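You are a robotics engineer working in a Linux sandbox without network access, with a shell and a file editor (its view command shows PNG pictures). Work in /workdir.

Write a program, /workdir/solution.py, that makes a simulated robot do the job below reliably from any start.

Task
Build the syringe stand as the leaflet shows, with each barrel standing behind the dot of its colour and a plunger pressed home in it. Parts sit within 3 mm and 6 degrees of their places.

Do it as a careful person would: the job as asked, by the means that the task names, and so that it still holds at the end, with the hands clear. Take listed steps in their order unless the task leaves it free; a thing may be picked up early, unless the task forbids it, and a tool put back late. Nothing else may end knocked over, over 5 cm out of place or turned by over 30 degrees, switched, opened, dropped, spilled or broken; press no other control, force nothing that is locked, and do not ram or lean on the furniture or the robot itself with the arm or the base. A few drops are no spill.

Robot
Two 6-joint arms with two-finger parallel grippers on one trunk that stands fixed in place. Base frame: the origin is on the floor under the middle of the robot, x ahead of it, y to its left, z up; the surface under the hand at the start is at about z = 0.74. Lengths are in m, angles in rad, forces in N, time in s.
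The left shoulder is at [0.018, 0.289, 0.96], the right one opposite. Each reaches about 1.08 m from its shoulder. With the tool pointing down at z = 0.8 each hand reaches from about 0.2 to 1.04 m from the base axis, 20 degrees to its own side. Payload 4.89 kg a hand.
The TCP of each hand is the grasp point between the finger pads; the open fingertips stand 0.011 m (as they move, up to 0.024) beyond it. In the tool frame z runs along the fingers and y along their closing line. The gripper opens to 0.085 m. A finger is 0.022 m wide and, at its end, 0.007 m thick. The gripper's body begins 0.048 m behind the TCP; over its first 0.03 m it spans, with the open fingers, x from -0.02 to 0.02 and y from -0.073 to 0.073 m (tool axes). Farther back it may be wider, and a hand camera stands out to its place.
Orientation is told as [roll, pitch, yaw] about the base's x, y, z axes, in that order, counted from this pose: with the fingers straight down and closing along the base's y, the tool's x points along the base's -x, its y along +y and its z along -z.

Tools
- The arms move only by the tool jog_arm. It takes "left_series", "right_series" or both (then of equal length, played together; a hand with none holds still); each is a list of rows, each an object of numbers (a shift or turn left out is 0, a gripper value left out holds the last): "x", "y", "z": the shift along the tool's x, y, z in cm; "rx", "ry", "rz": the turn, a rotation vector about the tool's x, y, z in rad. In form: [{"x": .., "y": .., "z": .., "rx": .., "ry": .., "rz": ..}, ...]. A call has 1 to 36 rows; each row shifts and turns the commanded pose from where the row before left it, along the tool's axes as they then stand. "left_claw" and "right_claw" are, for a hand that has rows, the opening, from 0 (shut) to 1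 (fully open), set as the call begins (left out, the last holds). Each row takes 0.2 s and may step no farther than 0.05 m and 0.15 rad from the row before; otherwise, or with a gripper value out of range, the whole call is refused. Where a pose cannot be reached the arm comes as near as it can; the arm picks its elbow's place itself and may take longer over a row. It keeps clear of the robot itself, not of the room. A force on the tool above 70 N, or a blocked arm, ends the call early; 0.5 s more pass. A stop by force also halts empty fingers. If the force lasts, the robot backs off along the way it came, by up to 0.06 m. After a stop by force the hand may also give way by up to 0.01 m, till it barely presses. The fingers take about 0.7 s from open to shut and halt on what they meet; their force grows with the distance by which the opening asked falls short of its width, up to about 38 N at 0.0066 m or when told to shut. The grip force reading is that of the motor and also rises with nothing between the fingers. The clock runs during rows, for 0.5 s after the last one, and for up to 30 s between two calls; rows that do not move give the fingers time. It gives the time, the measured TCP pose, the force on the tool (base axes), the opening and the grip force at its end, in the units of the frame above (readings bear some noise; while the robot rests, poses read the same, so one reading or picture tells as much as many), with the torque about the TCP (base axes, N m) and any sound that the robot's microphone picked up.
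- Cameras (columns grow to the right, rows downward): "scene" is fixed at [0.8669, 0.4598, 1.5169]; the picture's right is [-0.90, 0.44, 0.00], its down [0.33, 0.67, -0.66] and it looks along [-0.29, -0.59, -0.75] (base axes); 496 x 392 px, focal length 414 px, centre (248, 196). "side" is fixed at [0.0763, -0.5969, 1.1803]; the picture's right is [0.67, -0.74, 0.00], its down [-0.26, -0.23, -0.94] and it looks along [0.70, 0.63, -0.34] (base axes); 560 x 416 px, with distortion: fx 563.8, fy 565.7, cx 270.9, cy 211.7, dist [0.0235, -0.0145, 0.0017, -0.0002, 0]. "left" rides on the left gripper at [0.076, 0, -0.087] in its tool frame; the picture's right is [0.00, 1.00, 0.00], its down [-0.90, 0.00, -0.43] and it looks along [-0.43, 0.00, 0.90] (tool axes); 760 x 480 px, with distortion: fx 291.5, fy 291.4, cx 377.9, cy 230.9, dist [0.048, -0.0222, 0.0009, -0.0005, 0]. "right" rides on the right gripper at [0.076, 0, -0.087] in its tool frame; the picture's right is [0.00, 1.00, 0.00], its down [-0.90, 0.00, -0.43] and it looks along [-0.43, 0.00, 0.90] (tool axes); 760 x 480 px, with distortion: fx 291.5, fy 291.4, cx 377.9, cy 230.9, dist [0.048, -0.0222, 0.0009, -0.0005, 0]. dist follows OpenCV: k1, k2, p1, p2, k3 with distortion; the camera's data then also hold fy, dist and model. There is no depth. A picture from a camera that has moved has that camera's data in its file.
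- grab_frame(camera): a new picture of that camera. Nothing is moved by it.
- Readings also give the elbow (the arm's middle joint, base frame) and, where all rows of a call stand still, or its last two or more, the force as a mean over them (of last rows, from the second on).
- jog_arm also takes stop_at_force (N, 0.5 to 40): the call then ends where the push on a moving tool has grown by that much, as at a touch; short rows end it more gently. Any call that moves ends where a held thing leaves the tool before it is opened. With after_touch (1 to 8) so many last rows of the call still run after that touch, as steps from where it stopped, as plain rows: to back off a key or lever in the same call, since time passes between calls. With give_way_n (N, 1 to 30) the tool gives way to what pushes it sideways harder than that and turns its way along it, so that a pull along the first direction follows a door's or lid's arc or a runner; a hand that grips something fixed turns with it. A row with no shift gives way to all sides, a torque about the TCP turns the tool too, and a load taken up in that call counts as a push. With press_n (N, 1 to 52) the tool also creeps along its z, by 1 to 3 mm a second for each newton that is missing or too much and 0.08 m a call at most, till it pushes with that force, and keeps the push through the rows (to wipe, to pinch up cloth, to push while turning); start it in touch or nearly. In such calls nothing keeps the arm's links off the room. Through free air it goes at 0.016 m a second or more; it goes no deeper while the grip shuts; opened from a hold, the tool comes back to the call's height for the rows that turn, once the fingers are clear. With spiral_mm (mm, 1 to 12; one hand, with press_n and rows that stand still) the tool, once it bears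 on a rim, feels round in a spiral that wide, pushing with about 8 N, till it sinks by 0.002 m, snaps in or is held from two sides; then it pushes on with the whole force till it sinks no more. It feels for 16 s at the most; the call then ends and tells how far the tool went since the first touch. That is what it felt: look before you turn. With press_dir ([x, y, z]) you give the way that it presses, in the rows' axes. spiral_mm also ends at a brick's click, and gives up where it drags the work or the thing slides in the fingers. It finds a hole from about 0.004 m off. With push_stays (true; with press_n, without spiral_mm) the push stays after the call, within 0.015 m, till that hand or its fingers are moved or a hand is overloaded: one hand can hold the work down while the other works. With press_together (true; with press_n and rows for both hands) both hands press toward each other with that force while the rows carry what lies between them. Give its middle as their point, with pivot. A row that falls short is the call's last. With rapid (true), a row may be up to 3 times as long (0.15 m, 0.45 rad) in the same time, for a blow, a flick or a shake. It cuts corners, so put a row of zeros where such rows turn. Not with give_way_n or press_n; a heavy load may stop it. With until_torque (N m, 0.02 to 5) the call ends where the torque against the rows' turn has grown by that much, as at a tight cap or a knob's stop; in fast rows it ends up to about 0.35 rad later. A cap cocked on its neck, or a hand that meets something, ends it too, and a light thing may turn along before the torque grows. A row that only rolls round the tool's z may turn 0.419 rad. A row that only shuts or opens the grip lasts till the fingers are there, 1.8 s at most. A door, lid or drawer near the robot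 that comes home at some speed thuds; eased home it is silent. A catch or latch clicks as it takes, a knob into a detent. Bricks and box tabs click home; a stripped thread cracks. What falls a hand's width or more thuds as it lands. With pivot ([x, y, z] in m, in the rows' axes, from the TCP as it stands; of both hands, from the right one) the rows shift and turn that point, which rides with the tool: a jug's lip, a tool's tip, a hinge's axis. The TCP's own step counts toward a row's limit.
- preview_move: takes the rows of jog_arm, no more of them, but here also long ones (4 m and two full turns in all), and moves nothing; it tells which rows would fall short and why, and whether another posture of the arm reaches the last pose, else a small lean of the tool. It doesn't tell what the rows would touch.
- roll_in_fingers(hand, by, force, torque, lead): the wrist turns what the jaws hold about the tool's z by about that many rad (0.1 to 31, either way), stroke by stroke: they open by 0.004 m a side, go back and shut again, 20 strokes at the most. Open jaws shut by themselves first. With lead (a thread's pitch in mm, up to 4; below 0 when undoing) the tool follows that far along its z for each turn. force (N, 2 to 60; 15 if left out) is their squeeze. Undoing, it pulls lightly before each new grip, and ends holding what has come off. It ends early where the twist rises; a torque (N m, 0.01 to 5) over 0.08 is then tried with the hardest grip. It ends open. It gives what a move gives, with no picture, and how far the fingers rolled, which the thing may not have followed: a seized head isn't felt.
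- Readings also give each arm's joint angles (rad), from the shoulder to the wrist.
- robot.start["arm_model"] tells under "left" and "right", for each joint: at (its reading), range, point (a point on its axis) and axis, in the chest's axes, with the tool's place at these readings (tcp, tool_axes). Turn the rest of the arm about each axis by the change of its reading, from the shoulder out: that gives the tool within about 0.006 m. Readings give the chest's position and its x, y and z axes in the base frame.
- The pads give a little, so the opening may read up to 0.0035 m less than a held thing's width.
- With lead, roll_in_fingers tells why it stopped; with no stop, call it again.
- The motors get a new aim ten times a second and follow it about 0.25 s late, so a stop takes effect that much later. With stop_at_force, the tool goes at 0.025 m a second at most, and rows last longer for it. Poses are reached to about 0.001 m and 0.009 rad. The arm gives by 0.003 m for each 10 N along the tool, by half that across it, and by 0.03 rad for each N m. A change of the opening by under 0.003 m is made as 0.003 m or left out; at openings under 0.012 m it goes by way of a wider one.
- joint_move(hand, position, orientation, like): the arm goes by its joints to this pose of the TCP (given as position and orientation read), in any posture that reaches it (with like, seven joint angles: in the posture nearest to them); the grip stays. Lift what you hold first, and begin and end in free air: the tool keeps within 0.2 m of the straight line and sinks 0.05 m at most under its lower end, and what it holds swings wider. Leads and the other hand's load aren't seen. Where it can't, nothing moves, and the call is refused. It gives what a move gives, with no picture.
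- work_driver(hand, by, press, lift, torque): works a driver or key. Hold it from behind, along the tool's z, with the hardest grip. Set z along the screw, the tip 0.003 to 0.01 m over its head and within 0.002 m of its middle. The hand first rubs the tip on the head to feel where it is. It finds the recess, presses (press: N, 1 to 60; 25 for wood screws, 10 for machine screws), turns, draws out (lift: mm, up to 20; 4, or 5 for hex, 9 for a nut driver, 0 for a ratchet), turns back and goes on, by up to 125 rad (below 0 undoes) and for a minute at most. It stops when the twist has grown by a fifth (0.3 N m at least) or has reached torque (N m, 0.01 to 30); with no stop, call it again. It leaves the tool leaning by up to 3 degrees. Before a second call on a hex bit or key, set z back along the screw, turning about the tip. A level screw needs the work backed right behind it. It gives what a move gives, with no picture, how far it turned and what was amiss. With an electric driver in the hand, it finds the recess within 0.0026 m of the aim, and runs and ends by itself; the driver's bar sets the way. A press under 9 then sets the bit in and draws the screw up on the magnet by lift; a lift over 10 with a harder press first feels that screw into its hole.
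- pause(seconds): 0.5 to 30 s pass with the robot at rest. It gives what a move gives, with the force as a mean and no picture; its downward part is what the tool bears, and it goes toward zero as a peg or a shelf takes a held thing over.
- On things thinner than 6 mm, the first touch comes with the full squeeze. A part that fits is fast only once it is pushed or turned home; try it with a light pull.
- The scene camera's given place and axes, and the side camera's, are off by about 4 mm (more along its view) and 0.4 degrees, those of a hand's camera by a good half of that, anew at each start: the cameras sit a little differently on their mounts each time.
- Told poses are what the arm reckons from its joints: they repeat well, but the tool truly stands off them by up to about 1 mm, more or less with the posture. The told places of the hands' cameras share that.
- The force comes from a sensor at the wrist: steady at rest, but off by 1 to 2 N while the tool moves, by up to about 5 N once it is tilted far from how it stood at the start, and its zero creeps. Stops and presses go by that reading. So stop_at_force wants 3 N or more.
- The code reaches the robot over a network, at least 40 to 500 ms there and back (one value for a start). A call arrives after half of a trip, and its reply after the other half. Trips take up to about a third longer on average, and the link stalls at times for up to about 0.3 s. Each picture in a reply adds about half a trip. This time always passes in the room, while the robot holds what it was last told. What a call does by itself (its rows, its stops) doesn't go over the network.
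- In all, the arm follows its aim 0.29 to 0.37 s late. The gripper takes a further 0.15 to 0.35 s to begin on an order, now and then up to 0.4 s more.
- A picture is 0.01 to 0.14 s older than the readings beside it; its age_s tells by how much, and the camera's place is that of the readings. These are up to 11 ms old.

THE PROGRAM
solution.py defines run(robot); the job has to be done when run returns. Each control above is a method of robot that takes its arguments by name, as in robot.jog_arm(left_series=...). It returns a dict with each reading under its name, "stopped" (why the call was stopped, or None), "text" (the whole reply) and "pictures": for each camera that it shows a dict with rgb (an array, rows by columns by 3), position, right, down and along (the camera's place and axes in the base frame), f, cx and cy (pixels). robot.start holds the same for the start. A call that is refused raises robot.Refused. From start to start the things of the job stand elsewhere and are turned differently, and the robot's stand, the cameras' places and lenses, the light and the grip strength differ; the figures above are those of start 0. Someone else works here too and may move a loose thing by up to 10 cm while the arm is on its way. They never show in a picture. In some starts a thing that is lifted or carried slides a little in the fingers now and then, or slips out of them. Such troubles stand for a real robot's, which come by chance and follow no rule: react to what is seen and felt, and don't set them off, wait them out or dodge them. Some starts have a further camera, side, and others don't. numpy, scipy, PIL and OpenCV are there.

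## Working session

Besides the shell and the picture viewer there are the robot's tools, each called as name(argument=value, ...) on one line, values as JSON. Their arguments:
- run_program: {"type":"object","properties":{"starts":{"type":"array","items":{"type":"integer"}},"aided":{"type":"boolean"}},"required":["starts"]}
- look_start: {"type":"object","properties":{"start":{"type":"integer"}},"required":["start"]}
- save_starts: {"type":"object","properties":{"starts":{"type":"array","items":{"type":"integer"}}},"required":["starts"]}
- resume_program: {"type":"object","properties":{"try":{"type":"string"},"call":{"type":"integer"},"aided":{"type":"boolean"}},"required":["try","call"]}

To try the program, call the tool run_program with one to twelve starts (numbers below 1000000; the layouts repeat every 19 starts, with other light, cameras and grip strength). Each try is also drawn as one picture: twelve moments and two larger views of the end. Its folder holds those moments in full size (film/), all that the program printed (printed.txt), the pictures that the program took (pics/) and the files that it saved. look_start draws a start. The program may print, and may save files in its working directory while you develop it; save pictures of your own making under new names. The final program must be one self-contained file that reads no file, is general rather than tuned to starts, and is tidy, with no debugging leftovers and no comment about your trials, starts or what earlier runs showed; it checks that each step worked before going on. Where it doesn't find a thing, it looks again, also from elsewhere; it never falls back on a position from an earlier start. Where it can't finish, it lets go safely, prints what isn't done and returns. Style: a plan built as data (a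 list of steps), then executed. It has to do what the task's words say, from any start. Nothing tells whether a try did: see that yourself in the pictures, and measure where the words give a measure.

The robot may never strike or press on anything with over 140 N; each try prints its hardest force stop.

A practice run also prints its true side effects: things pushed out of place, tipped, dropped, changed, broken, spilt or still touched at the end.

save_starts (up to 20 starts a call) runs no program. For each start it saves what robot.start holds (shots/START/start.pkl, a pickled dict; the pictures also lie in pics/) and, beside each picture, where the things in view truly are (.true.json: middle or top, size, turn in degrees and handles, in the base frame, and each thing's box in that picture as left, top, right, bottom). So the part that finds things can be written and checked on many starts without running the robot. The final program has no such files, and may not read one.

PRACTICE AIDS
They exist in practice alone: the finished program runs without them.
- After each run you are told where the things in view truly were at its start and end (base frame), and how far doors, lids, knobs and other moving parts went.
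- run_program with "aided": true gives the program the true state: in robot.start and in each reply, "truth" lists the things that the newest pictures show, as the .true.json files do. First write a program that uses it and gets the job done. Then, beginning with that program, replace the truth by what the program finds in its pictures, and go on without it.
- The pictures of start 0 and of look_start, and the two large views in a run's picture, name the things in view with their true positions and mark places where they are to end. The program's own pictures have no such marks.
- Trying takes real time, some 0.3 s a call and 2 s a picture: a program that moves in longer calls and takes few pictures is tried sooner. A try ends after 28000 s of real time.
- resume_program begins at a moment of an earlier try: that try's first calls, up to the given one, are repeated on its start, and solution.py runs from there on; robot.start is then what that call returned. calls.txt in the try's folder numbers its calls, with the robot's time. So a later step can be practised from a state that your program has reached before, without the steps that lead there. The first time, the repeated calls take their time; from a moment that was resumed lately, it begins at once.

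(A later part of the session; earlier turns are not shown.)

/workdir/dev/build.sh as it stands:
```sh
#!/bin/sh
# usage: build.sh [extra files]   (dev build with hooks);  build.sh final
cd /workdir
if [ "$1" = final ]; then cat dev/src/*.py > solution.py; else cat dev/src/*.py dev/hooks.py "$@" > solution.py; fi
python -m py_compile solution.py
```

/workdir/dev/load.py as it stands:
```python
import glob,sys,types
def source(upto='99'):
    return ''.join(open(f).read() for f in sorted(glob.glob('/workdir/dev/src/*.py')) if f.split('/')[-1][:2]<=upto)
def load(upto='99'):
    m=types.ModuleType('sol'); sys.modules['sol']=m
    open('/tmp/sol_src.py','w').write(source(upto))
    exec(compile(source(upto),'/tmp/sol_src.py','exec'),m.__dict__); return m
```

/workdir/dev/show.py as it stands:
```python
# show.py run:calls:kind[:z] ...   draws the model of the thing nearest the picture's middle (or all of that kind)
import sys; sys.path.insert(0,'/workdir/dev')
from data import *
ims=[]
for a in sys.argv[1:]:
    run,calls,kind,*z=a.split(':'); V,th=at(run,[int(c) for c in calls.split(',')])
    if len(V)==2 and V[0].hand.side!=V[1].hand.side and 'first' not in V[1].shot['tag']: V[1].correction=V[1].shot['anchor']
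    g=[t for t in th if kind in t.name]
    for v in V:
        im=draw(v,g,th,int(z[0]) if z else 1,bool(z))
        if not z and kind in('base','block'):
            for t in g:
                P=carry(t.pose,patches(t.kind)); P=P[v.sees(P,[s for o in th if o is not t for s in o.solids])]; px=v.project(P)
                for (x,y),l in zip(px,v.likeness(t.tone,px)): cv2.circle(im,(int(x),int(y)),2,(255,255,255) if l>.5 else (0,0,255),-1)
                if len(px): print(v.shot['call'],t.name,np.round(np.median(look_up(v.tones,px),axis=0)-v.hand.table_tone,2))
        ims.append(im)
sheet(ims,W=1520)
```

```bash
cd /workdir; cat dev/hooks.py; python dev/show.py "042_start3014:343,345:yellow barrel:5" "042_start3014:343,345:base"
```

```text
# ======================================================================== dev hooks
import pickle, time, traceback, functools
NAMES={'base':'syringe stand base','block':'drying block','rail':'stand rail','post':'stand post','barrel':'syringe barrel','plunger':'syringe plunger','rest':'rail rest'}
class D: shots=[]; truth={}; log=open('log.txt','w'); job=None; step=''; where=[]; now=0; calls=0; fits=[]; mute=0
def L(*a): print('%6.1f %3d'%(D.now,D.calls),*a,file=D.log,flush=True)
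def mid(t): return carry(t.pose,(0,0,{'base':.018,'block':.018,'rest':.006}.get(t.kind,LENGTH.get(t.kind,0)/2)))
def true_of(t):
    m=[u for u in D.truth.get('now',[]) if u['name']==NAMES.get(t.kind)]
    return min(m,key=lambda u:np.linalg.norm(u['centre']-mid(t))) if m else None
def err(t):
    u=true_of(t)
    if u is None: return ''
    e=mid(t)-u['centre']; s='err %5.1f %5.1f %5.1f'%tuple(e*1e3)
    b=D.job.base
    if t.kind in PARTS and b is not None and true_of(b) is not None and np.linalg.norm(mid(t)-mid(b))<.3: s+=' rel %5.1f %5.1f %5.1f'%tuple((e-mid(b)+true_of(b)['centre'])*1e3)
    if t.kind in('base','block','rail','barrel'): s+=' dyaw %.1f'%(wrap(yaw_of(t.pose)-u['yaw']*DEG,np.pi)/DEG)
    if t.kind in PARTS: s+=' lean %.1f/%s'%(lean_of(t.pose)/DEG,u['tilt'])
    return s
class Spy:
    def __init__(s,r): s.r=r; s.start=r.start; s.Refused=r.Refused
    def __getattr__(s,k):
        f=getattr(s.r,k)
        def g(**kw):
            rep=f(**kw); D.calls+=1; D.now=rep.get('time',D.now) or D.now
            if k=='grab_frame' and 'truth' in rep:
                D.truth[kw['camera']]=(D.calls,rep['truth'])
                D.truth['now']=list({(u['name'],tuple(u['centre'])):u for side in('left','right') if side in D.truth and D.truth[side][0]>=D.calls-1 for u in D.truth[side][1]}.values())
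            if rep.get('stopped') or rep.get('heard'):
                side='left' if 'left_series' in kw else 'right'
                L('      *',str(rep.get('stopped'))[15:].replace('the force on the tool changed by as much as was asked','F').replace("; the commanded pose now lies on the row's line, as far along as the tool got",'')[:90],rep.get('heard') or '',rep.get(side+'_force'),rep.get(side+'_position'))
            return rep
        return g
def wrapm(cls,name,after=None,before=None):
    f=getattr(cls,name)
    @functools.wraps(f)
    def g(self,*a,**k):
        if before: before(self,*a,**k)
        D.where.append(name)
        try:
            r=f(self,*a,**k)
        except Setback as e:
            if not getattr(e,'told',0): e.told=1; L('!!!!',name,e,'fits',np.round(D.fits[-3:],2))
            raise
        finally: D.where.pop()
        if after: after(self,r,*a,**k)
        return r
    setattr(cls,name,g)
_fit=fit
def fit(*a,**k):
    q=_fit(*a,**k); D.fits.append(q); return q
_shows=shows
def shows(*a,**k):
    q=_shows(*a,**k); D.fits.append(q); return q
def qs(): return 'q %.2f c %.2f'%tuple(D.fits[-2:])
def shot(h,v):
    th=D.job.things
    D.shots.append(dict(tag='/'.join(D.where),step=D.step,side=h.side,call=D.calls,pic=D.pic,tool=h.pose,opening=h.opening,other=(h.other.pose,h.other.opening),truth=D.truth.get(h.side,(0,[]))[1],time=D.now,
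        mount_error=h.mount_error,arm_error=h.arm_error,table_tone=h.table_tone,anchor=D.job.anchor,solids=[(s.pose,s.half,s.round) for s in v.robot_solids],
        things=[(t.kind,t.colour,t.pose,th.index(t.holder) if isinstance(t.holder,Thing) else (t.holder.side if t.holder else None)) for t in th]))
_vi=View.__init__
def vi(self,picture,*a): D.pic=picture; _vi(self,picture,*a)
View.__init__=vi
wrapm(Hand,'look',lambda h,v:shot(h,v))
def ang(p): return '%.3f %.3f %.3f'%tuple(p[:3,3])+' r%.0f t%.0f h%.0f'%tuple(tool_angles(p)/DEG*(1,-1,1))
wrapm(Workplace,'survey',lambda s,r:[L('  ',t.name,err(t)) for t in s.all('base','block','rest','leaflet')])
wrapm(Workplace,'calibrate',lambda s,r,h:L('  calib',h.side,np.round(D.fits[-7:],2),np.round(h.mount_error[:3,3]*1e3,1),err(s.base)))
wrapm(Workplace,'measure',lambda s,r,v,t,*a,**k:L('    track',''.join(x.hand.side[0] for x in v),t.name,qs(),err(t),'skew %.1f'%(s.skew(t)/DEG) if t.kind=='barrel' and t.holder is s.base else '','' if r else 'MISSING'))
wrapm(Workplace,'track')
_cb=covers_bore
def covers_bore(*a):
    r=_cb(*a); L('    bore',r); return r
def ml(s,r,h,v):
    L('    load',len(D.fits)-D.n0,'q',np.round(np.array(D.fits[D.n0:]).reshape(-1,3)[:4,1:].ravel(),2),'moved %.1f %.1f'%(apart(D.p0,h.load.pose)*1e3,turn_between(D.p0,h.load.pose)/DEG),err(h.load),'op',h.opening,'mid %.1f'%(h.middle*1e3))
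def mlb(s,h,v): D.n0=len(D.fits); D.p0=h.load.pose
wrapm(Workplace,'measure_load',ml,mlb)
wrapm(Workplace,'watch',lambda s,r,h,*a:L('    watch',ang(h.other.aim)))
wrapm(Workplace,'seek',lambda s,r,v,p:L('  sought',p.name,'LOST' if p in s.lost else err(p),np.round(p.middle,3),np.round(D.fits[-6:],2)))
for n in('first_views','views','travel','stand_off','overview','close_views'): wrapm(Workplace,n)
wrapm(Builder,'take_hold',lambda s,r,h,p,g,*a:L('  fetched op',h.opening),lambda s,h,p,g,*a:L('  fetch',h.side,ang(p.pose@g),'ahead %.1f'%(1e3*np.linalg.norm(g[:2,3])/max(np.linalg.norm(g[:2,2]),1e-3))))
wrapm(Builder,'insert',lambda s,r,h,st,a:L('  insert',r,ang(h.pose),'height %.1f'%((st.part.pose[2,3]-s.seat(st)[2,3])*1e3)))
_ll=likely_lines
def likely_lines(*a):
    r=list(_ll(*a)); L('    lines',*['%.2f %s %s'%(c,np.round(m,3),np.round(d,2)) for c,m,d in r]); return r
_fl=fit_loose
def fit_loose(*a):
    r=_fl(*a); L('    loose %.2f'%r[0]); return r
_cp=choose_push
def choose_push(*a):
    r=_cp(*a); L('    push',np.round(a[2].middle,3),*([r[0].side,ang(r[1]),np.round(r[2],3)] if r[0] else [])); return r
wrapm(Hand,'feel_round',None,lambda h,f:L('    spiral'))
def stepb(s,st): D.step=str(st); L('==',st,st.hole)
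for n in ('build_in','square','press','inspect'):
    if hasattr(Builder,n): wrapm(Builder,n,None,stepb)
for n in ('bring','line_up','let_go','recover','lay_down','take_stock','push_free'):
    if hasattr(Builder,n): wrapm(Builder,n,None,(lambda n:lambda s,*a,**k:L('  '+n))(n))
D.setbacks=0; D.most=7
_attempt=attempt
def attempt(*a):
    r=_attempt(*a); D.setbacks+=not r
    if D.setbacks>D.most: raise RuntimeError('too many setbacks')
    return r
_init=Builder.__init__
def init(self,robot): D.job=self; _init(self,robot)
Builder.__init__=init
_run=run
def verdict(robot):
    T={}
    for c in('scene','left','right'):
        for u in robot.grab_frame(camera=c).get('truth',[]): T[u['name'],tuple(u['centre'])]=u
    T=list(T.values()); B=[u for u in T if u['name']==NAMES['base']]
    if not B: return
    b=level(*B[0]['centre'][:2],TABLE,B[0]['yaw']*DEG); out=[]; ok=True
    for kind,holes in(('post',POST_HOLES),('rail',(0,)),('barrel',BARREL_HOLES),('plunger',BARREL_HOLES)):
        for x in holes:
            c=carry(b,(x,HOLE_ROW,SEATED[kind]+LENGTH[kind]/2)); m=[u for u in T if u['name']==NAMES[kind]]
            if not m: out.append('?'); continue
            u=min(m,key=lambda u:np.linalg.norm(u['centre']-c)); d=np.linalg.norm(u['centre']-c)*1e3; y=wrap(u['yaw']*DEG-yaw_of(b),np.pi)/DEG if kind in('rail','barrel') else 0
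            ok&=bool(d<3 and abs(y)<6 and min(u['tilt'],180-u['tilt'])<6); out.append('%s%.1f'%(kind[:2],d)+('/%.0f'%y if kind=='barrel' else ''))
    print('VERDICT',ok,' '.join(out)); L('VERDICT',ok,' '.join(out))
def run(robot):
    robot=Spy(robot)
    try: _run(robot)
    except Exception as e:
        open('trace.txt','w').write(traceback.format_exc()); L('CRASH',repr(e)[:200]); print('CRASH',D.step,repr(e)[:200])
    finally:
        for s in D.shots: s['pic']=dict(s['pic'])
        pickle.dump(D.shots,open('shots.pkl','wb')); verdict(robot); L('cpu %.0f'%time.process_time())
343 base [-0.13 -0.41 -0.22]
345 base [-0.14 -0.41 -0.13]
```

View /workdir/view/a.png

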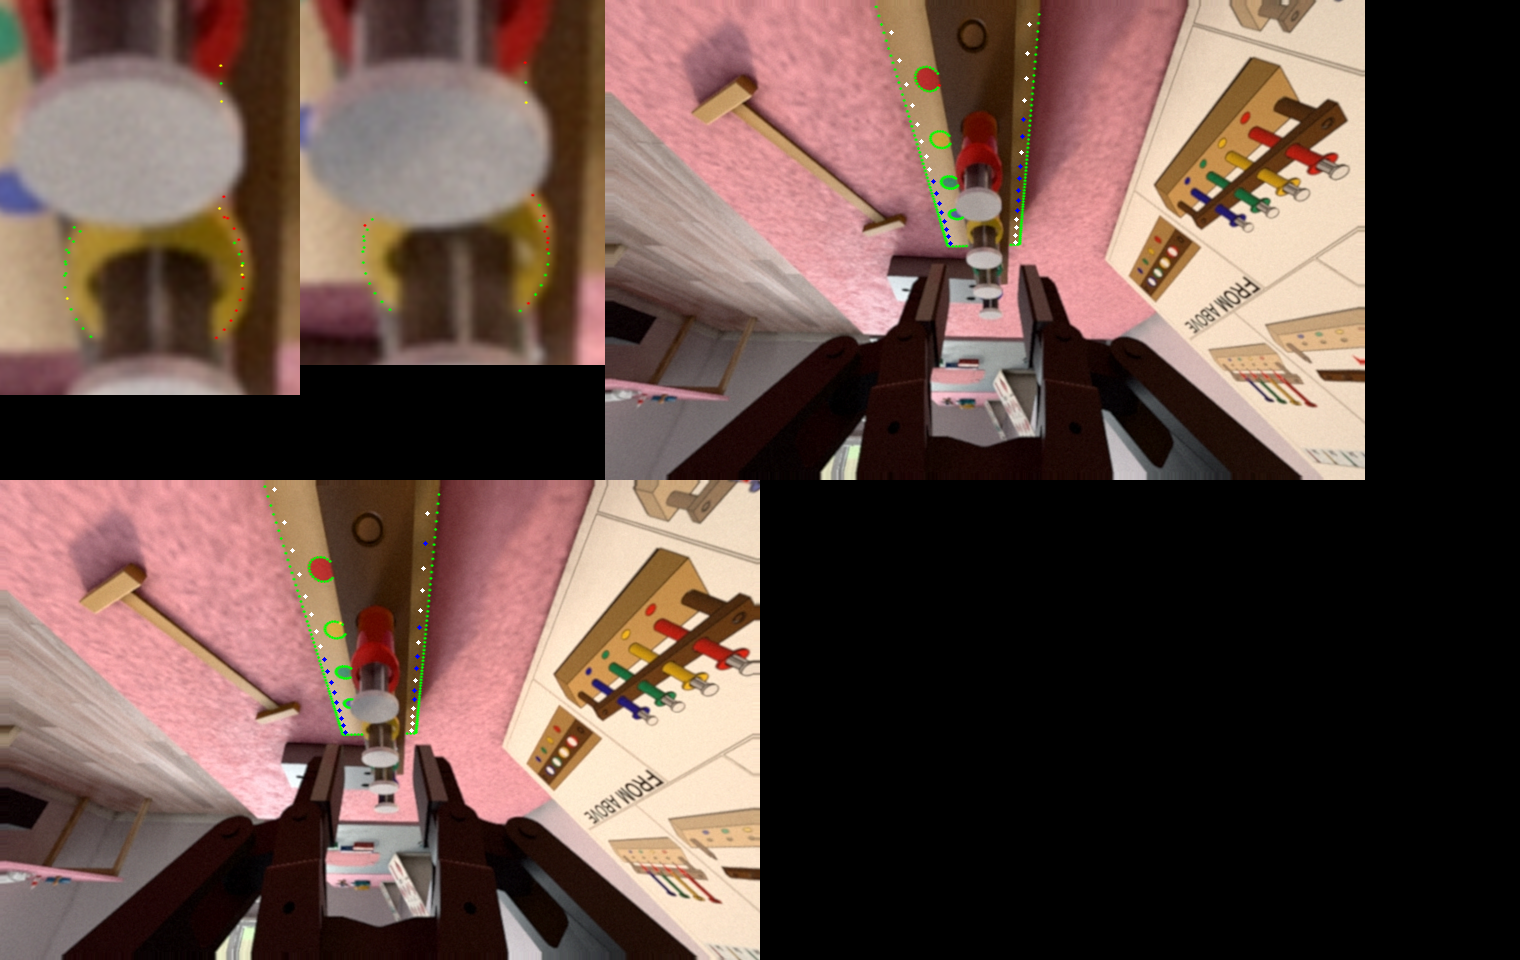

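```bash
cd /workdir; python - <<'E'
import re
s=open('dev/hooks.py').read()
s=s.replace("th.index(t.holder) if isinstance(t.holder,Thing) else","(th.index(t.holder) if t.holder in th else None) if isinstance(t.holder,Thing) else")
open('dev/hooks.py','w').write(s)
E
dev/build.sh; cat dev/lg.sh
```

```text
#!/bin/sh
# lg.sh run [from-line] : compact log
cut -c1-${W:-175} /workdir/runs/$1/log.txt | grep -v 'track r. base\|track l. base\|  bring\|  let_go\|  line_up' | sed -n "${2:-8},${3:-\$}p"
```

run_program(starts=[3014], aided=true)

```text
start 3014: the program ran to its end; ended at 1082 s after 434 calls; force stops 0; side effects: none; picture: runs/043_start3014/film.png
truly, at the start (base frame, m): syringe stand base middle [0.921, 0.019, 0.758], turned -84.0 degrees; stand post middle [0.822, 0.278, 0.797], turned -97.0 degrees; stand post middle [0.819, -0.25, 0.797], turned -92.0 degrees; stand rail middle [0.767, -0.036, 0.757], turned -62.0 degrees; syringe barrel middle [0.872, -0.276, 0.805], turned -2.0 degrees; syringe barrel middle [0.928, 0.29, 0.805], turned -97.0 degrees; syringe barrel middle [0.923, -0.228, 0.805], turned -92.0 degrees; syringe barrel middle [0.872, 0.246, 0.805], turned -7.0 degrees; syringe plunger middle [0.922, -0.278, 0.794], turned -92.0 degrees; syringe plunger middle [0.922, 0.24, 0.794], turned -97.0 degrees; syringe plunger middle [0.874, -0.226, 0.794], turned -92.0 degrees; syringe plunger middle [0.879, 0.296, 0.794], turned -97.0 degrees; drying block middle [0.874, 0.271, 0.758], turned -97.0 degrees; rail rest middle [0.767, -0.036, 0.746], turned -62.0 degrees
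truly, at the end (base frame, m): syringe stand base middle [0.92, 0.019, 0.758], turned -84.0 degrees; stand post middle [0.919, 0.132, 0.797], turned -98.0 degrees; stand post middle [0.942, -0.091, 0.797], turned -85.0 degrees; stand rail middle [0.93, 0.02, 0.823], turned -84.0 degrees; syringe barrel middle [0.923, 0.089, 0.805], turned -85.0 degrees; syringe barrel middle [0.928, 0.044, 0.805], turned -83.0 degrees; syringe barrel middle [0.932, -0.002, 0.805], turned -84.0 degrees; syringe barrel middle [0.937, -0.048, 0.805], turned -87.0 degrees; syringe plunger middle [0.937, -0.048, 0.83], turned -68.0 degrees; syringe plunger middle [0.923, 0.089, 0.83], turned -95.0 degrees; syringe plunger middle [0.932, -0.002, 0.83], turned -100.0 degrees; syringe plunger middle [0.928, 0.044, 0.83], turned -104.0 degrees
Setback while trying to square the yellow barrel: the yellow barrel is not where it was.
The stand is built.
VERDICT True po1.0 po0.5 ra0.1 ba0.7/-1 ba1.3/1 ba1.0/0 ba0.8/-3 pl0.5 pl1.2 pl0.9 pl0.6
```

```bash
cd /workdir; grep -n '!!!!' runs/043_start3014/log.txt | cut -c1-200; sed -n 262,400p runs/043_start3014/log.txt | cut -c1-160
```

```text
182: 643.0 249 !!!! track the yellow barrel is not where it was fits [0.07 0.56 0.02]
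 888.5 353   let_go
 893.0 357     track lr base q 0.76 c 0.81 err  -0.6   0.8  -0.3 dyaw -0.2  
 893.0 357     bore True
 893.0 357 == build in the plunger -0.069
 893.0 357   fetch left 0.912 0.242 0.825 r0 t45 h-8 ahead 12.0
 899.9 360     track l block q 0.84 c 0.94 err  -0.9   1.1  -0.1 dyaw 0.2  
 906.2 363     track l block q 0.80 c 0.94 err  -0.8   1.1  -0.2 dyaw 0.2  
 906.2 363     track ll plunger q 0.76 c 0.97 err  -1.6   1.3   0.1 rel  -1.0   0.4   0.3 lean 0.1/0  
 911.8 365   fetched op 0.0133
 913.8 366   bring
 917.4 367     watch 0.879 -0.133 1.085 r0 t40 h75
 917.4 369     track r base q 0.73 c 0.90 err  -0.4   1.7  -0.7 dyaw -0.4  
 917.4 369     track l base q 0.79 c 0.70 err  -0.5   0.9  -0.3 dyaw -0.3  
 917.4 369     track lr red barrel q 0.44 c 0.27 err  -0.3   1.4  -0.6 rel   0.3   0.5  -0.3 dyaw 0.7 lean 0.7/0 skew 0.0 
 917.4 369     load 60 q [0.78 0.82 0.78 0.82 0.68 0.86 0.77 0.81] moved 2.2 0.6 err  -0.4   1.5  -0.2 rel   0.1   0.6   0.1 lean 0.6/0 op 0.0133 mid 1.4
 917.4 369   line_up
 926.7 373     track lr base q 0.75 c 0.92 err  -0.6   0.7  -0.4 dyaw -0.2  
 926.7 373     load 60 q [0.79 0.79 0.79 0.74 0.66 0.8  0.8  0.79] moved 1.1 0.3 err  -0.1   0.7  -0.2 rel   0.5  -0.0   0.2 lean 0.6/1 op 0.0133 mid 1.4
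 936.1 374   insert True 0.912 0.090 0.893 r1 t45 h-10 height 32.5
 936.1 374   let_go
 940.8 378     track lr base q 0.78 c 0.81 err  -0.4   0.8   0.0 dyaw -0.2  
 940.8 378     bore True
 940.8 378 == press the plunger 0.023
 950.9 381     track r base q 0.75 c 0.95 err  -0.4   1.2  -0.1 dyaw -0.2  
 950.9 381     bore True
 959.8 384       * 18 (right hand): F snap [0.6, -0.1, 2.4] [0.928, -0.0046, 0.9064]
 961.4 385 == press the plunger 0.069
 964.0 387     track r base q 0.76 c 0.95 err  -0.3   1.1  -0.3 dyaw -0.2  
 964.0 387     bore True
 974.4 391       * 19 (right hand): F snap [0.4, -0.6, 4.2] [0.9321, -0.049, 0.9063]
 976.0 392 == press the plunger -0.023
 987.1 395     track l base q 0.76 c 0.94 err  -0.6   0.9   0.0 dyaw -0.2  
 987.1 395     bore True
 998.0 399       * 18 (left hand): F snap [1.2, 0.6, 1.9] [0.9242, 0.0439, 0.9072]
 999.5 400 == press the plunger -0.069
1002.2 402     track l base q 0.77 c 0.94 err  -0.9   1.2   0.3 dyaw -0.2  
1002.2 402     bore True
1012.0 406       *  snap [0.9, 1.1, 12.6] [0.9203, 0.0893, 0.9065]
1013.6 407 == inspect the base 0.0
1024.1 412     track ll base q 0.80 c 0.97 err  -0.5   1.1  -0.2 dyaw -0.2  
1024.1 412     track ll red barrel q 0.81 c 0.88 err  -0.3   1.4  -0.6 rel   0.1   0.4  -0.4 dyaw -1.1 lean 0.4/0 skew -1.9 
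1024.1 412     track ll green barrel q 0.89 c 0.88 err   0.5   1.2  -0.8 rel   1.0   0.2  -0.6 dyaw 2.7 lean 1.0/0 skew 5.9 
1024.1 412     bore True
1024.1 412     bore True
1024.1 412     track ll blue barrel q 0.90 c 0.80 err   0.1   1.2  -0.7 rel   0.6   0.1  -0.5 dyaw 2.8 lean 0.9/0 skew -0.0 
1024.1 412     bore True
1024.1 412     bore True
1024.1 412     track ll yellow barrel q 0.78 c 0.88 err  -0.8  -0.0  -0.5 rel  -0.4  -1.1  -0.3 dyaw -2.1 lean 0.2/0 skew -0.9 
1024.1 412 == square the red barrel -0.069
1024.1 412 == square the blue barrel 0.069
1024.1 412 == square the green barrel 0.023
1024.1 412   fetch right 0.914 -0.005 0.850 r3 t71 h9 ahead 20.0
1038.1 416     track r base q 0.83 c 0.51 err  -0.2   1.1  -0.3 dyaw -0.2  
1045.9 419     track r base q 0.86 c 0.91 err  -0.2   1.0   0.0 dyaw -0.2  
1045.9 419     track rr green barrel q 0.63 c 0.69 err   0.6   1.0  -0.4 rel   0.9  -0.0  -0.4 dyaw 0.4 lean 1.0/0 skew 3.6 
1052.2 421   fetched op 0.0172
1057.5 424 == square the green barrel 0.023
1072.7 429     track ll base q 0.82 c 0.97 err  -0.6   1.1  -0.2 dyaw -0.2  
1072.7 429     track ll red barrel q 0.50 c 0.47 err  -0.6   1.4  -0.6 rel   0.0   0.3  -0.4 dyaw -1.4 lean 0.5/0 skew -2.1 
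1072.7 429     track ll green barrel q 0.88 c 0.88 err   0.5   1.4  -0.8 rel   1.1   0.3  -0.6 dyaw 2.1 lean 1.2/0 skew 2.4 
1072.7 429     bore True
1072.7 429     bore True
1072.7 429     track ll blue barrel q 0.92 c 0.75 err   0.0   1.1  -0.9 rel   0.6   0.0  -0.6 dyaw 2.9 lean 0.8/0 skew 0.2 
1072.7 429     bore True
1072.7 429     bore True
1072.7 429     track ll yellow barrel q 0.38 c 0.79 err  -1.0   0.1  -0.4 rel  -0.4  -1.0  -0.2 dyaw -1.8 lean 0.3/0 skew -0.6 
1072.7 429 == square the yellow barrel -0.023
1081.6 434 VERDICT True po1.0 po0.5 ra0.1 ba0.7/-1 ba1.3/1 ba1.0/0 ba0.8/-3 pl0.5 pl1.2 pl0.9 pl0.6
1081.6 434 cpu 154
```

```bash
cd /workdir; sed -n 168,215p runs/043_start3014/log.txt | cut -c1-170; cat dev/src/30_planning.py
```

```text
 601.3 232     track r base q 0.88 c 0.91 err  -0.1   1.0   0.1 dyaw -0.2  
 601.3 232     track rr green barrel q 0.55 c 0.87 err   0.4   1.6  -0.3 rel   0.5   0.5  -0.4 dyaw -3.4 lean 0.5/0 skew -11.2 
 607.3 234   fetched op 0.0172
 613.2 237 == square the green barrel 0.023
 630.0 243     track ll base q 0.82 c 0.96 err  -0.5   1.2   0.1 dyaw -0.1  
 630.0 243     track ll red barrel q 0.86 c 0.68 err  -1.7   1.2  -0.4 rel  -1.1  -0.0  -0.4 dyaw -1.0 lean 0.4/0 skew -1.9 
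 630.0 243     track ll green barrel q 0.88 c 0.81 err  -0.1   1.4  -0.2 rel   0.4   0.2  -0.3 dyaw 0.5 lean 1.1/0 skew 2.6 
 630.0 243     track ll blue barrel q 0.95 c 0.70 err   0.2   1.5  -0.4 rel   0.7   0.3  -0.4 dyaw 1.7 lean 0.8/0 skew 0.8 
 630.0 243     track ll yellow barrel q 0.82 c 0.95 err  -1.2   1.0  -0.1 rel  -0.7  -0.3  -0.2 dyaw -0.7 lean 0.3/0 skew -7.6 
 630.0 243 == square the yellow barrel -0.023
 630.0 243   fetch left 0.927 0.053 0.870 r0 t45 h-92 ahead 12.0
 638.3 246     track l base q 0.81 c 0.62 err  -0.5   1.5   0.2 dyaw -0.3  
 643.0 249     track l base q 0.82 c 0.62 err  -0.6   0.8  -0.1 dyaw -0.2  
 643.0 249     track ll yellow barrel q 0.56 c 0.02 err  -1.2   0.5  -0.6 rel  -0.6  -0.3  -0.5 dyaw -0.9 lean 0.3/0 skew -7.6 MISSING
 643.0 249 !!!! track the yellow barrel is not where it was fits [0.07 0.56 0.02]
 643.0 249   recover
 653.8 253   take_stock
 666.9 261     track lrlr base q 0.67 c 0.83 err   0.3   0.9  -0.2 dyaw 0.2  
 666.9 261     track lrlr block q 0.85 c 0.95   
 666.9 261     track lrlr block q 0.83 c 0.94   
 666.9 261     track lrlr leaflet q 0.65 c 0.94   
 680.0 266     track ll base q 0.83 c 0.96 err  -0.4   1.0  -0.0 dyaw -0.1  
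 680.0 266     track ll yellow barrel q 0.85 c 0.93 err  -0.9   0.7  -0.4 rel  -0.6  -0.3  -0.3 dyaw -1.6 lean 0.3/0 skew -8.5 
 680.0 266   sought yellow barrel err  -0.9   0.7  -0.5 rel  -0.6  -0.3  -0.5 dyaw -1.6 lean 0.3/0 [0.927 0.044 0.804] [0.94 0.82 0.83 0.96 0.85 0.93]
 680.0 266 == square the yellow barrel -0.023
 680.0 266   fetch left 0.927 0.052 0.869 r0 t45 h-93 ahead 12.0
 688.3 269     track l base q 0.80 c 0.62 err  -0.4   1.5   0.5 dyaw -0.2  
 693.0 272     track l base q 0.79 c 0.61 err  -0.3   1.0   0.3 dyaw -0.3  
 693.0 272     track ll yellow barrel q 0.81 c 0.76 err  -0.5   0.7  -2.7 rel  -0.3  -0.3  -3.1 dyaw -0.4 lean 0.2/0 skew -7.2 
 698.5 274   fetched op 0.0207
 704.0 277 == square the yellow barrel -0.023
 716.7 282     track ll base q 0.80 c 0.96 err  -0.6   1.2  -0.1 dyaw -0.1  
 716.7 282     track ll red barrel q 0.84 c 0.71 err  -1.5   1.4  -0.8 rel  -0.9   0.2  -0.7 dyaw -0.6 lean 0.5/0 skew -1.5 
 716.7 282     track ll green barrel q 0.87 c 0.74 err   0.2   1.5  -0.8 rel   0.8   0.2  -0.7 dyaw 2.0 lean 1.0/0 skew 4.1 
 716.7 282     track ll blue barrel q 0.95 c 0.73 err   0.4   1.3  -0.7 rel   0.9   0.1  -0.6 dyaw 1.7 lean 0.8/0 skew 0.8 
 716.7 282     track ll yellow barrel q 0.83 c 0.93 err  -1.2   0.2  -0.5 rel  -0.6  -1.0  -0.4 dyaw -1.0 lean 0.2/0 skew -0.9 
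 716.7 282 == build in the plunger 0.023
 716.7 282   fetch right 0.864 -0.227 0.827 r0 t50 h13 ahead 12.0
 729.2 286     track r block q 0.87 c 0.95 err  -0.7   0.6  -0.4 dyaw 0.2  
 735.6 289     track r block q 0.78 c 0.95 err  -0.7   0.8  -0.2 dyaw 0.1  
 735.6 289     track rr plunger q 0.71 c 0.97 err  -1.0   0.2   0.0 rel  -0.4  -1.0   0.1 lean 0.3/0  
 741.1 291   fetched op 0.0125
 743.0 292   bring
 751.6 294     watch 0.838 0.158 1.086 r0 t40 h-60
 751.6 296     track l base q 0.84 c 0.90 err  -0.7   0.5  -0.8 dyaw -0.0  
 751.6 296     track r base q 0.73 c 0.74 err  -0.4   1.0  -0.1 dyaw -0.1  
 751.6 296     track rl green barrel q 0.80 c 0.91 err   0.3   1.0  -0.7 rel   0.6   0.0  -0.5 dyaw -0.5 lean 1.4/0 skew 1.6 
 751.6 296     load 12 q [0.84 0.84 0.74 0.78 0.84 0.84 0.83 0.83] moved 1.1 0.4 err  -0.5   1.2   0.4 rel  -0.2   0.2   0.5 lean 0.2/0 op 0.0125 mid 1.5
# -------------------------------------------------------------------------------- room and reach

MIN_REACH, MIN_GAP = 0.012, 0.002
APPROACH = 0.045                    # the last stretch to a part, along the fingers
HOVER = 0.008                       # of a part's foot over the hole that it goes into
# How far a part is lifted to be free of a block; how high over its seat its foot meets the first hole.
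DRAW_OUT = {"post": 0.018, "rail": 0.02, "barrel": 0.037, "plunger": 0.04}
ENTRY = {"post": 0.010, "rail": 0.0095, "barrel": 0.081, "plunger": 0.082}
JAW_PLAY = {"post": 0.014, "rail": 0.016, "barrel": 0.011, "plunger": 0.013}
TIP_GRIPS = ((2.0, 65, 0.0205), (2.1, 60, 0.0215), (2.2, 70, 0.020), (2.4, 55, 0.0225))     # cost, tilt, point ahead
PUSH_LEANS = ((0, 0), (0, 20), (0, -20), (0, 35), (0, -35), (20, 0), (-20, 0), (30, 0), (-30, 0))     # roll, tilt


class Room:
    """Tells how much room a hand has among some things, between two side bounds and beside the other arm's rods.
    The slack is added to all margins."""

    def __init__(self, things, sides, rods, slack):
        self.points = np.vstack([carry(t.pose, skin(t.kind)) for t in things] + [np.zeros((0, 3))])
        self.solids, self.sides, self.rods, self.slack = solids_of(things), sides, rods, slack

    def gap(self, pose, opening, load=()):
        local = (self.points - pose[:3, 3]) @ pose[:3, :3]
        near = local[(np.abs(local) < (0.17, 0.12, 0.3)).all(axis=1) & (local[:, 2] < 0.17)]
        gap = box_gap(near, load) if load else np.inf
        near = near[(near[:, 2] < 0.06) & (near[:, 0] < 0.13)]
        near[:, 1] = np.abs(near[:, 1])
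        return min(gap, box_gap(near, hand_solids(round(opening, 3))), hand_low(pose, opening, load) - TABLE + 0.002)

    def arm_gap(self, pose, links):
        """The room of wrist and forearm, less the margin that they need beyond the hand's."""
        gap = min(min(z - TABLE, y - self.sides[0], self.sides[1] - y) - radius
                  for *ends, radius in links for _, y, z in ends)
        for start, end, radius in links if len(self.points) else ():
            gap = min(gap, rod_gap(self.points, start, end) - radius)
        gripper = (pose[:3, 3], links[0][0], 0.07)
        own = [(np.linspace(start, end, 8), radius) for start, end, radius in links + [gripper]]
        for (points, thickness), (start, end, radius) in itertools.product(own, self.rods):
            gap = min(gap, rod_gap(points, start, end) - radius - thickness)
        return gap - 0.012

    def margins(self, arm, stations, load=()):
        """The least room and the least reach to spare over stations (pose, opening)."""
        postures = [arm.posture(pose) for pose, _ in stations]
        reach = min(spare for spare, _ in postures)
        if reach < 0:
            return -1.0, reach
        gap = np.inf
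        for pose, opening in stations:
            gap = min(gap, self.gap(pose, opening, load)) if gap > -MIN_GAP else gap
        for (pose, _), (_, links) in zip(stations, postures):
            gap = min(gap, self.arm_gap(pose, links)) if gap > -MIN_GAP else gap
        return gap + self.slack, reach + self.slack

    def slide_out(self, part):
        """The shortest level shift after which a part can be lifted without catching on anything."""
        points, best = carry(part.pose, skin(part.kind)) + 0.002 * UP, (-np.inf, 0 * UP)
        least = min(box_gap(points, self.solids), 0.003) - 0.0015
        for distance, heading in itertools.product((0, 0.008, 0.02, 0.04, 0.07, 0.11), range(0, 360, 20)):
            shift, cost = distance * level(0, 0, 0, heading * DEG)[:3, 0], 0.02 * distance
            if part.holder or best[0] >= 0.005 - cost:
                break
            if all(box_gap(points + share * shift, self.solids) > least for share in np.linspace(0, 1, 8)):
                gap = min(box_gap(points + shift + height * UP, self.solids) for height in spaced(0.012, 0.12, 0.008))
                best = max(best, (min(gap, 0.005) - cost, shift), key=rank)
        return best[1]


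def risk(gap, reach):
    if gap < MIN_GAP or reach < MIN_REACH:
        return np.inf
    return 3 * np.exp(-(gap - MIN_GAP) / 0.0025) + 2 * np.exp(-(reach - MIN_REACH) / 0.015)


# -------------------------------------------------------------------------------- grips

@lru_cache(None)
def plain_grips(kind):
    """Grips as (cost, tool pose in the part's frame at heading zero), cheapest first. Barrels and plungers are taken by
    their shafts, with the hand leaning so that the fingers pass under the flange or thumb disc. The dear grips, with
    the very fingertips, are for parts that lie flat."""
    if kind == "rail":
        grips = [(cost + abs(tilt) / 40 + abs(x) / 0.06,
                  aimed((x, 0, 0.005), tilt * DEG, 0, ahead + slope * abs(tilt)))
                 for cost, ahead, slope in ((0, 0.015, 0.00007), (2, 0.020, 0.00018))
                 for tilt in (0, -15, 15, -30, 30, -40) for x in (0, -0.023, 0.023, -0.046, 0.046)]
        return sorted(grips, key=rank)
    tilts, best, ahead = ((10, 20, 30, 40), 30, 0.010) if kind == "post" else ((35, 40, 45, 50, 55), 48, 0.012)
    options = sorted((abs(tilt - best) / 30, tilt, ahead) for tilt in tilts) + list(TIP_GRIPS)
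    return [(cost, aimed((0, 0, grip_height(kind, tilt * DEG)), tilt * DEG, 0, ahead)) for cost, tilt, ahead in options]


@lru_cache(None)
def carrying_grips(kind):
    """Grips that serve only to move a lying part to where it is easier to take."""
    if kind == "rail":
        return plain_grips(kind)
    grips = []
    for tilt, share, ahead in itertools.product((90, 70, 110, 50, 130), (0.35, 0.5, 0.65, 0.8), (0.018, 0.021)):
        cost = abs(tilt - 90) / 30 + abs(share - 0.6) + 300 * (ahead - 0.018)
        tool = aimed((0, 0, share * LENGTH[kind]), tilt * DEG, 0, ahead + 0.0001 * abs(tilt - 90))
        grips += [(cost, tool @ level(0, 0, 0, flip)) for flip in (0, np.pi)]
    return sorted(grips, key=rank)


def turning_grips():
    """Grips as (cost, tool pose, width) on a barrel in the stand: from above across its flange, else on its shaft."""
    return ([(abs(tilt) / 40, aimed((0, 0, LENGTH["barrel"] - 0.001), tilt * DEG, turn, 0.012), FLANGE_WIDTH)
             for tilt in range(-45, 46, 15) for turn in (0, np.pi)]
            + [(cost, level(0, 0, 0, turn * DEG) @ grip, GRIP_WIDTH["barrel"])
               for cost, grip in plain_grips("barrel")[-len(TIP_GRIPS):] for turn in range(0, 360, 15)])


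def grip_height(kind, tilt):
    if kind == "post":
        return 0.035
    overhang = {"barrel": 0.0123, "plunger": 0.0101}[kind]
    return LENGTH[kind] - 0.0025 - (0.011 / np.cos(tilt) + overhang) / np.tan(tilt)


def release_height(kind, grip):
    """How far over its seat a part is let go, so that the fingers stay off the rail or the flange below."""
    floor = {"barrel": ENTRY["barrel"], "plunger": ENTRY["plunger"]}.get(kind)
    if floor is None:
        return 0.0
    return max(0.0, floor + 0.004 - lowest(grip, hand_solids(round(GRIP_WIDTH[kind], 3))[:1]))


def pick_stations(kind, tool, slide):
    wide, shut = GRIP_WIDTH[kind] + JAW_PLAY[kind], GRIP_WIDTH[kind]
    return ([(backed(tool, APPROACH * k / 4), wide) for k in range(5)] + [(raised(backed(tool, APPROACH), 0.025), wide)]
            + [(pose, shut) for pose in between(tool, shifted(tool, slide), 0.015, 1)]
            + [(shifted(tool, slide + height * UP), shut) for height in (0.015, 0.03, 0.06)])


def way_out(kind, tool):
    """How the opened hand leaves a part. From a barrel it goes level, so that the flange rides down the fingers."""
    if kind != "barrel":
        return [backed(tool, APPROACH)]
    back = -tool[:3, 2] * (1, 1, 0)
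    clear = shifted(tool, 0.028 * back / np.linalg.norm(back))
    return [clear, backed(clear, 0.025)]


def place_stations(kind, seat, grip):
    wide, shut = GRIP_WIDTH[kind] + JAW_PLAY[kind] * 0.7, GRIP_WIDTH[kind]
    tool = raised(seat @ grip, release_height(kind, grip))
    return ([(tool, wide), (tool, shut), (raised(tool, 0.015), shut)]
            + [(pose, wide) for pose in along([tool] + way_out(kind, tool), 0.015, 0.1)]
            + [(raised(seat @ grip, ENTRY[kind] + HOVER + 0.012), shut)])


def seat_turns(kind):
    """The turns about its axis at which a part sits as the leaflet shows."""
    return (0.0, np.pi) if kind in ("rail", "barrel") else np.arange(0, 360, 15) * DEG


def placing_risk(arm, room, kind, seat, grip):
    """The best (cost, turn of the seat) for building in a part that is held so."""
    best = (np.inf, 0.0)
    options = [(heading_cost(arm, seat @ level(0, 0, 0, turn) @ grip, kind), turn) for turn in seat_turns(kind)]
    for cost, turn in sorted(options):
        if cost < best[0]:
            stations = place_stations(kind, seat @ level(0, 0, 0, turn), grip)
            best = min(best, (cost + risk(*room.margins(arm, stations)), turn))
    return best


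def heading_cost(arm, tool, kind):
    """Against a twisted wrist, and against one that crosses to the other arm's side."""
    out = tool[:3, 3] - arm.shoulder
    twist = abs(wrap(tool_angles(tool)[2] - np.arctan2(out[1], out[0]) / 2))
    crossing = max(0, -np.sign(arm.shoulder[1]) * backed(tool, arm.tool)[1, 3] - 0.03)
    weight, limit = (0.3, 150 * DEG) if kind == "rail" else (0.8, 95 * DEG)
    return weight * twist ** 2 + 60 * crossing ** 2 + 4 * (twist > limit)


def choose_grip(hands, room, part, seat, whim=lambda: 0):
    """The best hand and grip for taking the part and, if a seat is given, for building it in there."""
    kind, slide, best = part.kind, room.slide_out(part), (np.inf, None, None)
    pose = raised(part.pose, max(0, TABLE - lowest(part.pose, SOLIDS[kind])))
    turns = (0.0, np.pi) if kind == "rail" else np.arange(0, 360, 15 if kind != "barrel" else 7.5) * DEG
    if kind != "rail" and lean_of(pose) > 45 * DEG:
        turns = np.arctan2(-pose[2, 1], -pose[2, 0]) + np.array([0, -10, 10, -20, 20, -32, 32]) * DEG
    for (cost, plain), hand in itertools.product(carrying_grips(kind) if seat is None else plain_grips(kind), hands):
        placing = 0 if seat is None else None
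        cost += 2 * abs(pose[1, 3] - hand.arm.shoulder[1]) * (kind != "rail")
        for turn in turns:
            grip = level(0, 0, 0, turn) @ plain
            total = cost + heading_cost(hand.arm, pose @ grip, kind) + whim()
            if total < best[0]:
                total += risk(*room.margins(hand.arm, pick_stations(kind, pose @ grip, slide)))
            if total < best[0]:
                if placing is None or seat is not None and kind in ("rail", "barrel"):
                    placing = placing_risk(hand.arm, room, kind, seat, grip)[0]
                if total + placing < best[0]:
                    best = (total + placing, hand, grip)
    return best[1:]


def ways_to_room(hands, room, part):
    """The few level shifts that give a lying part most room, each with a cost. Sideways it may roll, so those shifts
    are kept short."""
    steps, radius, height = SPINES[part.kind]
    axis, middle = part.pose[:3, 0 if part.kind == "rail" else 2], carry(part.pose, height * UP)
    heading, spine = np.arctan2(axis[1], axis[0]), middle + np.outer(steps, axis)

    def freedom(way):
        gaps = np.linalg.norm(spine[:, None, :2] + way[:2] - room.points[:, :2], axis=2).min(axis=1, initial=0.05)
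        far = min(np.linalg.norm((middle + way - hand.arm.shoulder)[:2]) for hand in hands)
        return gaps.mean() - 0.1 * abs(far - 0.65), gaps.min()

    least = min(freedom(0 * UP)[1], radius + 0.003) - 0.002
    ways = [level(0, 0, 0, heading + turn * DEG)[:3, 0] * distance for turn in range(0, 360, 15)
            for distance in ((0.02, 0.05, 0.09) if abs(np.sin(turn * DEG)) < 0.3 else (0.015,))]
    ways = [way for way in ways if min(freedom(way * share)[1] for share in (0.3, 0.6, 1)) > least]
    return sorted(((-100 * freedom(way)[0], way) for way in ways), key=rank)[:10]


def choose_push(hands, room, part, whim):
    """The best hand, tool pose and stroke for pushing a lying part toward more room with the shut fingertips."""
    own, options = Room([part], room.sides, (), 0), []
    for (cost, way), aside in itertools.product(ways_to_room(hands, room, part), (0, -0.007, 0.007, -0.04, 0.04)):
        path = line_frame(part.middle * (1, 1, 0), way / np.linalg.norm(way)) @ frame((0, aside, 0))
        ahead, beside, _ = carry(inverse(path), own.points).T
        if not (np.abs(beside) < 0.005).any():
            continue
        tip, stroke = carry(path, (ahead[np.abs(beside) < 0.016].min() - 0.017, 0, 0)), way + 0.008 * path[:3, 0]
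        for hand, (roll, tilt), turn in itertools.product(hands, PUSH_LEANS, range(0, 360, 30)):
            tool = backed(tool_pose(tip, (roll * DEG, -tilt * DEG, yaw_of(path) + turn * DEG)), FINGERTIP)
            price = cost + 30 * abs(aside) + np.hypot(roll, tilt) / 30 + 0.3 * (turn % 90 > 0)
            price += heading_cost(hand.arm, tool, "rail")
            options.append((price + whim(), hand, raised(tool, TABLE + 0.0025 - hand_low(tool, 0.0)), stroke))
    best = (np.inf, None, None, None)
    for cost, hand, tool, stroke in sorted(options, key=rank):
        if cost < best[0] and room.gap(tool, 0.0) > 0 and own.gap(tool, 0.0) > MIN_GAP:
            stations = [(shifted(tool, stroke * k / 4 + lift * UP), 0.0) for lift in (0, 0.03) for k in range(5)]
            best = min(best, (cost + risk(*room.margins(hand.arm, stations)), hand, tool, stroke), key=rank)
    return best[1:]
```

```bash
cd /workdir; cat dev/data.py; ls runs | tail -60 | tr '\n' ' '
```

```text
import sys,pickle,numpy as np,cv2; sys.path.insert(0,'/workdir/dev')
from load import load; from truth import truth,start; from shots import shots
import os
S=load(os.environ.get('UPTO','59')); globals().update({k:v for k,v in S.__dict__.items() if not k.startswith('__')})
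class FakeHand:
    def __init__(s,st,side):
        s.side=side; s.pose=tool_pose(st[side+'_position'],st[side+'_orientation']); s.mount=inverse(s.pose)@camera_pose(st['pictures'][side]); s.mount_error=np.eye(4); s.arm_error=np.zeros(3); s.opening=.0853; s.load=None
def world(s):
    T=truth(s%19); th=[]
    g=lambda n:[t for t in T if t['name']==n]
    b=g('syringe stand base')[0]; base=Thing('base',level(*b['centre'][:2],TABLE,b['yaw']*DEG))
    b=g('stand rail')[0]; rail=Thing('rail',level(*b['centre'][:2],TABLE+.012,b['yaw']*DEG)); th=[base,rail,Thing('rest',raised(rail.pose,-.012))]
    for p in g('stand post'):
        yaw=p['yaw']*DEG; blk=Thing('block',level(*p['centre'][:2],TABLE,yaw)@frame((0,.052,0))); th.append(blk)
        cols=iter(('blue','yellow') if p['centre'][1]>0 else ('red','green'))
        for k,x,y,z,t in BLOCK_SLOTS: th.append(Thing(k,level(x,y,z,t),blk,next(cols) if k=='barrel' else ''))
    for b in g('syringe leaflet'): th.append(Thing('leaflet',level(*b['centre'][:2],TABLE,b['yaw']*DEG)@frame((0,-.0965,0))))
    return th
def start_views(s):
    st=start(s); H=[FakeHand(st,side) for side in('left','right')]; V=[View(st['pictures'][h.side],h,gripper_solids(h.pose,.0853)) for h in H]
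    for v in V: v.hand.table_tone=table_tone(v)
    return V
def run_views(run):
    s=int(run.split('start')[1]); st=start(s if s<39 else s%19); H={side:FakeHand(st,side) for side in('left','right')}; out=[]
    for sh in shots(run):
        h=H[sh['side']]; h.opening=sh['opening']; v=View(sh['pic'],h,sh.get('solids') or gripper_solids(sh['tool'],sh['opening'])); v.shot=sh; out.append(v)
        if not hasattr(h,'table_tone'): h.table_tone=table_tone(v)
    return out,H
def shot_things(v):
    th=[Thing(k,p,None,c) for k,c,p,h in v.shot['things']]
    for t,(k,c,p,h) in zip(th,v.shot['things']):
        if h=='hand': v.hand.pose=v.shot['tool']; t.put(p,v.hand)
    for t,(k,c,p,h) in zip(th,v.shot['things']):
        if h is not None and h!='hand': t.put(p,th[h])
    return th
def draw(v,group,scene,z=2,crop=True):
    im=cv2.resize(v.rgb.clip(0,255).astype(np.uint8),None,fx=z,fy=z,interpolation=cv2.INTER_CUBIC)
    off=np.arange(-2,2.1,.5); p,sl,ch,co=edge_samples(v,group,scene,off); f,c=nearest_edges(ch,co,off); px=v.project(p)
    for (x,y),ff,cc in zip(px,f,c):
        cv2.circle(im,(int(((x+.5)*z-.5)*16),int(((y+.5)*z-.5)*16)),12,(0,255,0) if abs(ff)<1 and cc>CLEAR_EDGE/2 else (255,255,0) if cc<=CLEAR_EDGE/2 else (255,0,0),-1,cv2.LINE_AA,4)
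    if crop and len(px):
        a=(px.min(0)-12).clip(0).astype(int)*z; b=(px.max(0)+12).astype(int)*z; im=im[a[1]:b[1],a[0]:b[0]]
    return im
def sheet(ims,name='a',W=1600):
    rows=[[]]
    for im in ims:
        if sum(i.shape[1] for i in rows[-1])+im.shape[1]>W and rows[-1]: rows.append([])
        rows[-1].append(im[:,:W])
    out=[]
    for r in rows:
        h=max(i.shape[0] for i in r); x=np.hstack([np.pad(i,((0,h-i.shape[0]),(0,0),(0,0))) for i in r]); out.append(np.pad(x,((0,0),(0,W-x.shape[1]),(0,0))))
    cv2.imwrite(f'/workdir/view/{name}.png',np.vstack(out)[...,::-1])
def LEVEL(mm,deg,z=.001): return np.array([mm/1e3,mm/1e3,z,0,0,deg*DEG])
def calibrated(run):
    V,H=run_views(run)
    for side in H:
        vs=[v for v in V if v.shot['tag']=='calib' and v.hand.side==side]; th=shot_things(vs[0]); b=th[0]; p0=b.pose
        q=fit(vs,[b],th,b.pose,LEVEL(3,1,.0007),calibrate=True); H[side].report=(q,np.round((b.pose-p0)[:3,3]*1e3,1),round((yaw_of(b.pose)-yaw_of(p0))/DEG,2))
    return V,H
def twist(P): return np.r_[P[:3,3]*1e3,Rotation.from_matrix(P[:3,:3]).as_rotvec()/DEG]

# ---- new format (runs >= 015)
def new_views(run):
    s=int(run.split('start')[1]); st=start(s%19); out=[]
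    for sh in shots(run):
        h=FakeHand(st,sh['side']); h.opening=sh['opening']; h.pose=sh['tool']; h.mount_error=sh['mount_error']; h.table_tone=sh['table_tone']
        v=View(sh['pic'],h,[Solid(p,hf,r) for p,hf,r in sh['solids']]); v.shot=sh; out.append(v)
    return out
def new_things(v,hands):
    th=[Thing(k,p,None,c) for k,c,p,h in v.shot['things']]
    for t,(k,c,p,h) in zip(th,v.shot['things']):
        if isinstance(h,str): t.put(p,hands[h])
    for t,(k,c,p,h) in zip(th,v.shot['things']):
        if isinstance(h,int): t.put(p,th[h])
    return th
def at(run,calls):
    V=[v for v in new_views_cached(run) if v.shot['call'] in calls]; H={v.hand.side:v.hand for v in V}
    for side in('left','right'):
        if side not in H: H[side]=FakeHand(start(0),side); H[side].pose=V[0].shot['other'][0]
    return V,new_things(V[-1],H)
import functools
@functools.lru_cache(2)
def _shots(run): return shots(run)
def new_views_cached(run,calls=None):
    class Lazy(list): pass
    s=int(run.split('start')[1]); st=start(s%19); out=[]
    for sh in _shots(run):
        if calls is not None and sh['call'] not in calls: continue
        h=FakeHand(st,sh['side']); h.opening=sh['opening']; h.pose=sh['tool']; h.mount=inverse(h.pose)@shifted(camera_pose(sh['pic']),sh.get('arm_error',np.zeros(3))); h.mount_error=sh['mount_error']; h.table_tone=sh['table_tone']; h.middle=0; h.arm_error=sh.get('arm_error',np.zeros(3))
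        v=View(sh['pic'],h,[Solid(p,hf,r) for p,hf,r in sh['solids']]); v.shot=sh; out.append(v)
    return out
def at(run,calls):
    V=new_views_cached(run,calls); H={v.hand.side:v.hand for v in V}
    for side in('left','right'):
        if side not in H: H[side]=FakeHand(start(0),side); H[side].pose=V[0].shot['other'][0]
    return V,new_things(V[-1],H)
029_start505 029_start606 036_start1001 036_start1022 036_start1035 036_start1045 036_start1058 036_start1064 036_start1069 036_start1083 036_start1088 036_start1092 036_start1095 036_start606 037_start1035 037_start1045 037_start1058 037_start1064 037_start1092 037_start606 038_start1001 038_start1014 038_start1020 038_start1022 038_start1084 038_start1095 038_start3000 038_start3002 038_start3004 038_start3005 038_start3008 038_start3009 039_start3008 040_start3004 040_start3008 041_start3008 041_start3010 041_start3011 041_start3012 041_start3013 041_start3014 041_start3015 041_start3016 041_start3017 041_start3018 041_start3020 041_start3022 042_start3014 042_start3021 042_start3023 042_start3024 042_start3025 042_start3026 042_start3028 042_start3038 042_start3039 042_start3045 042_start3046 042_start3063 043_start3014 
```

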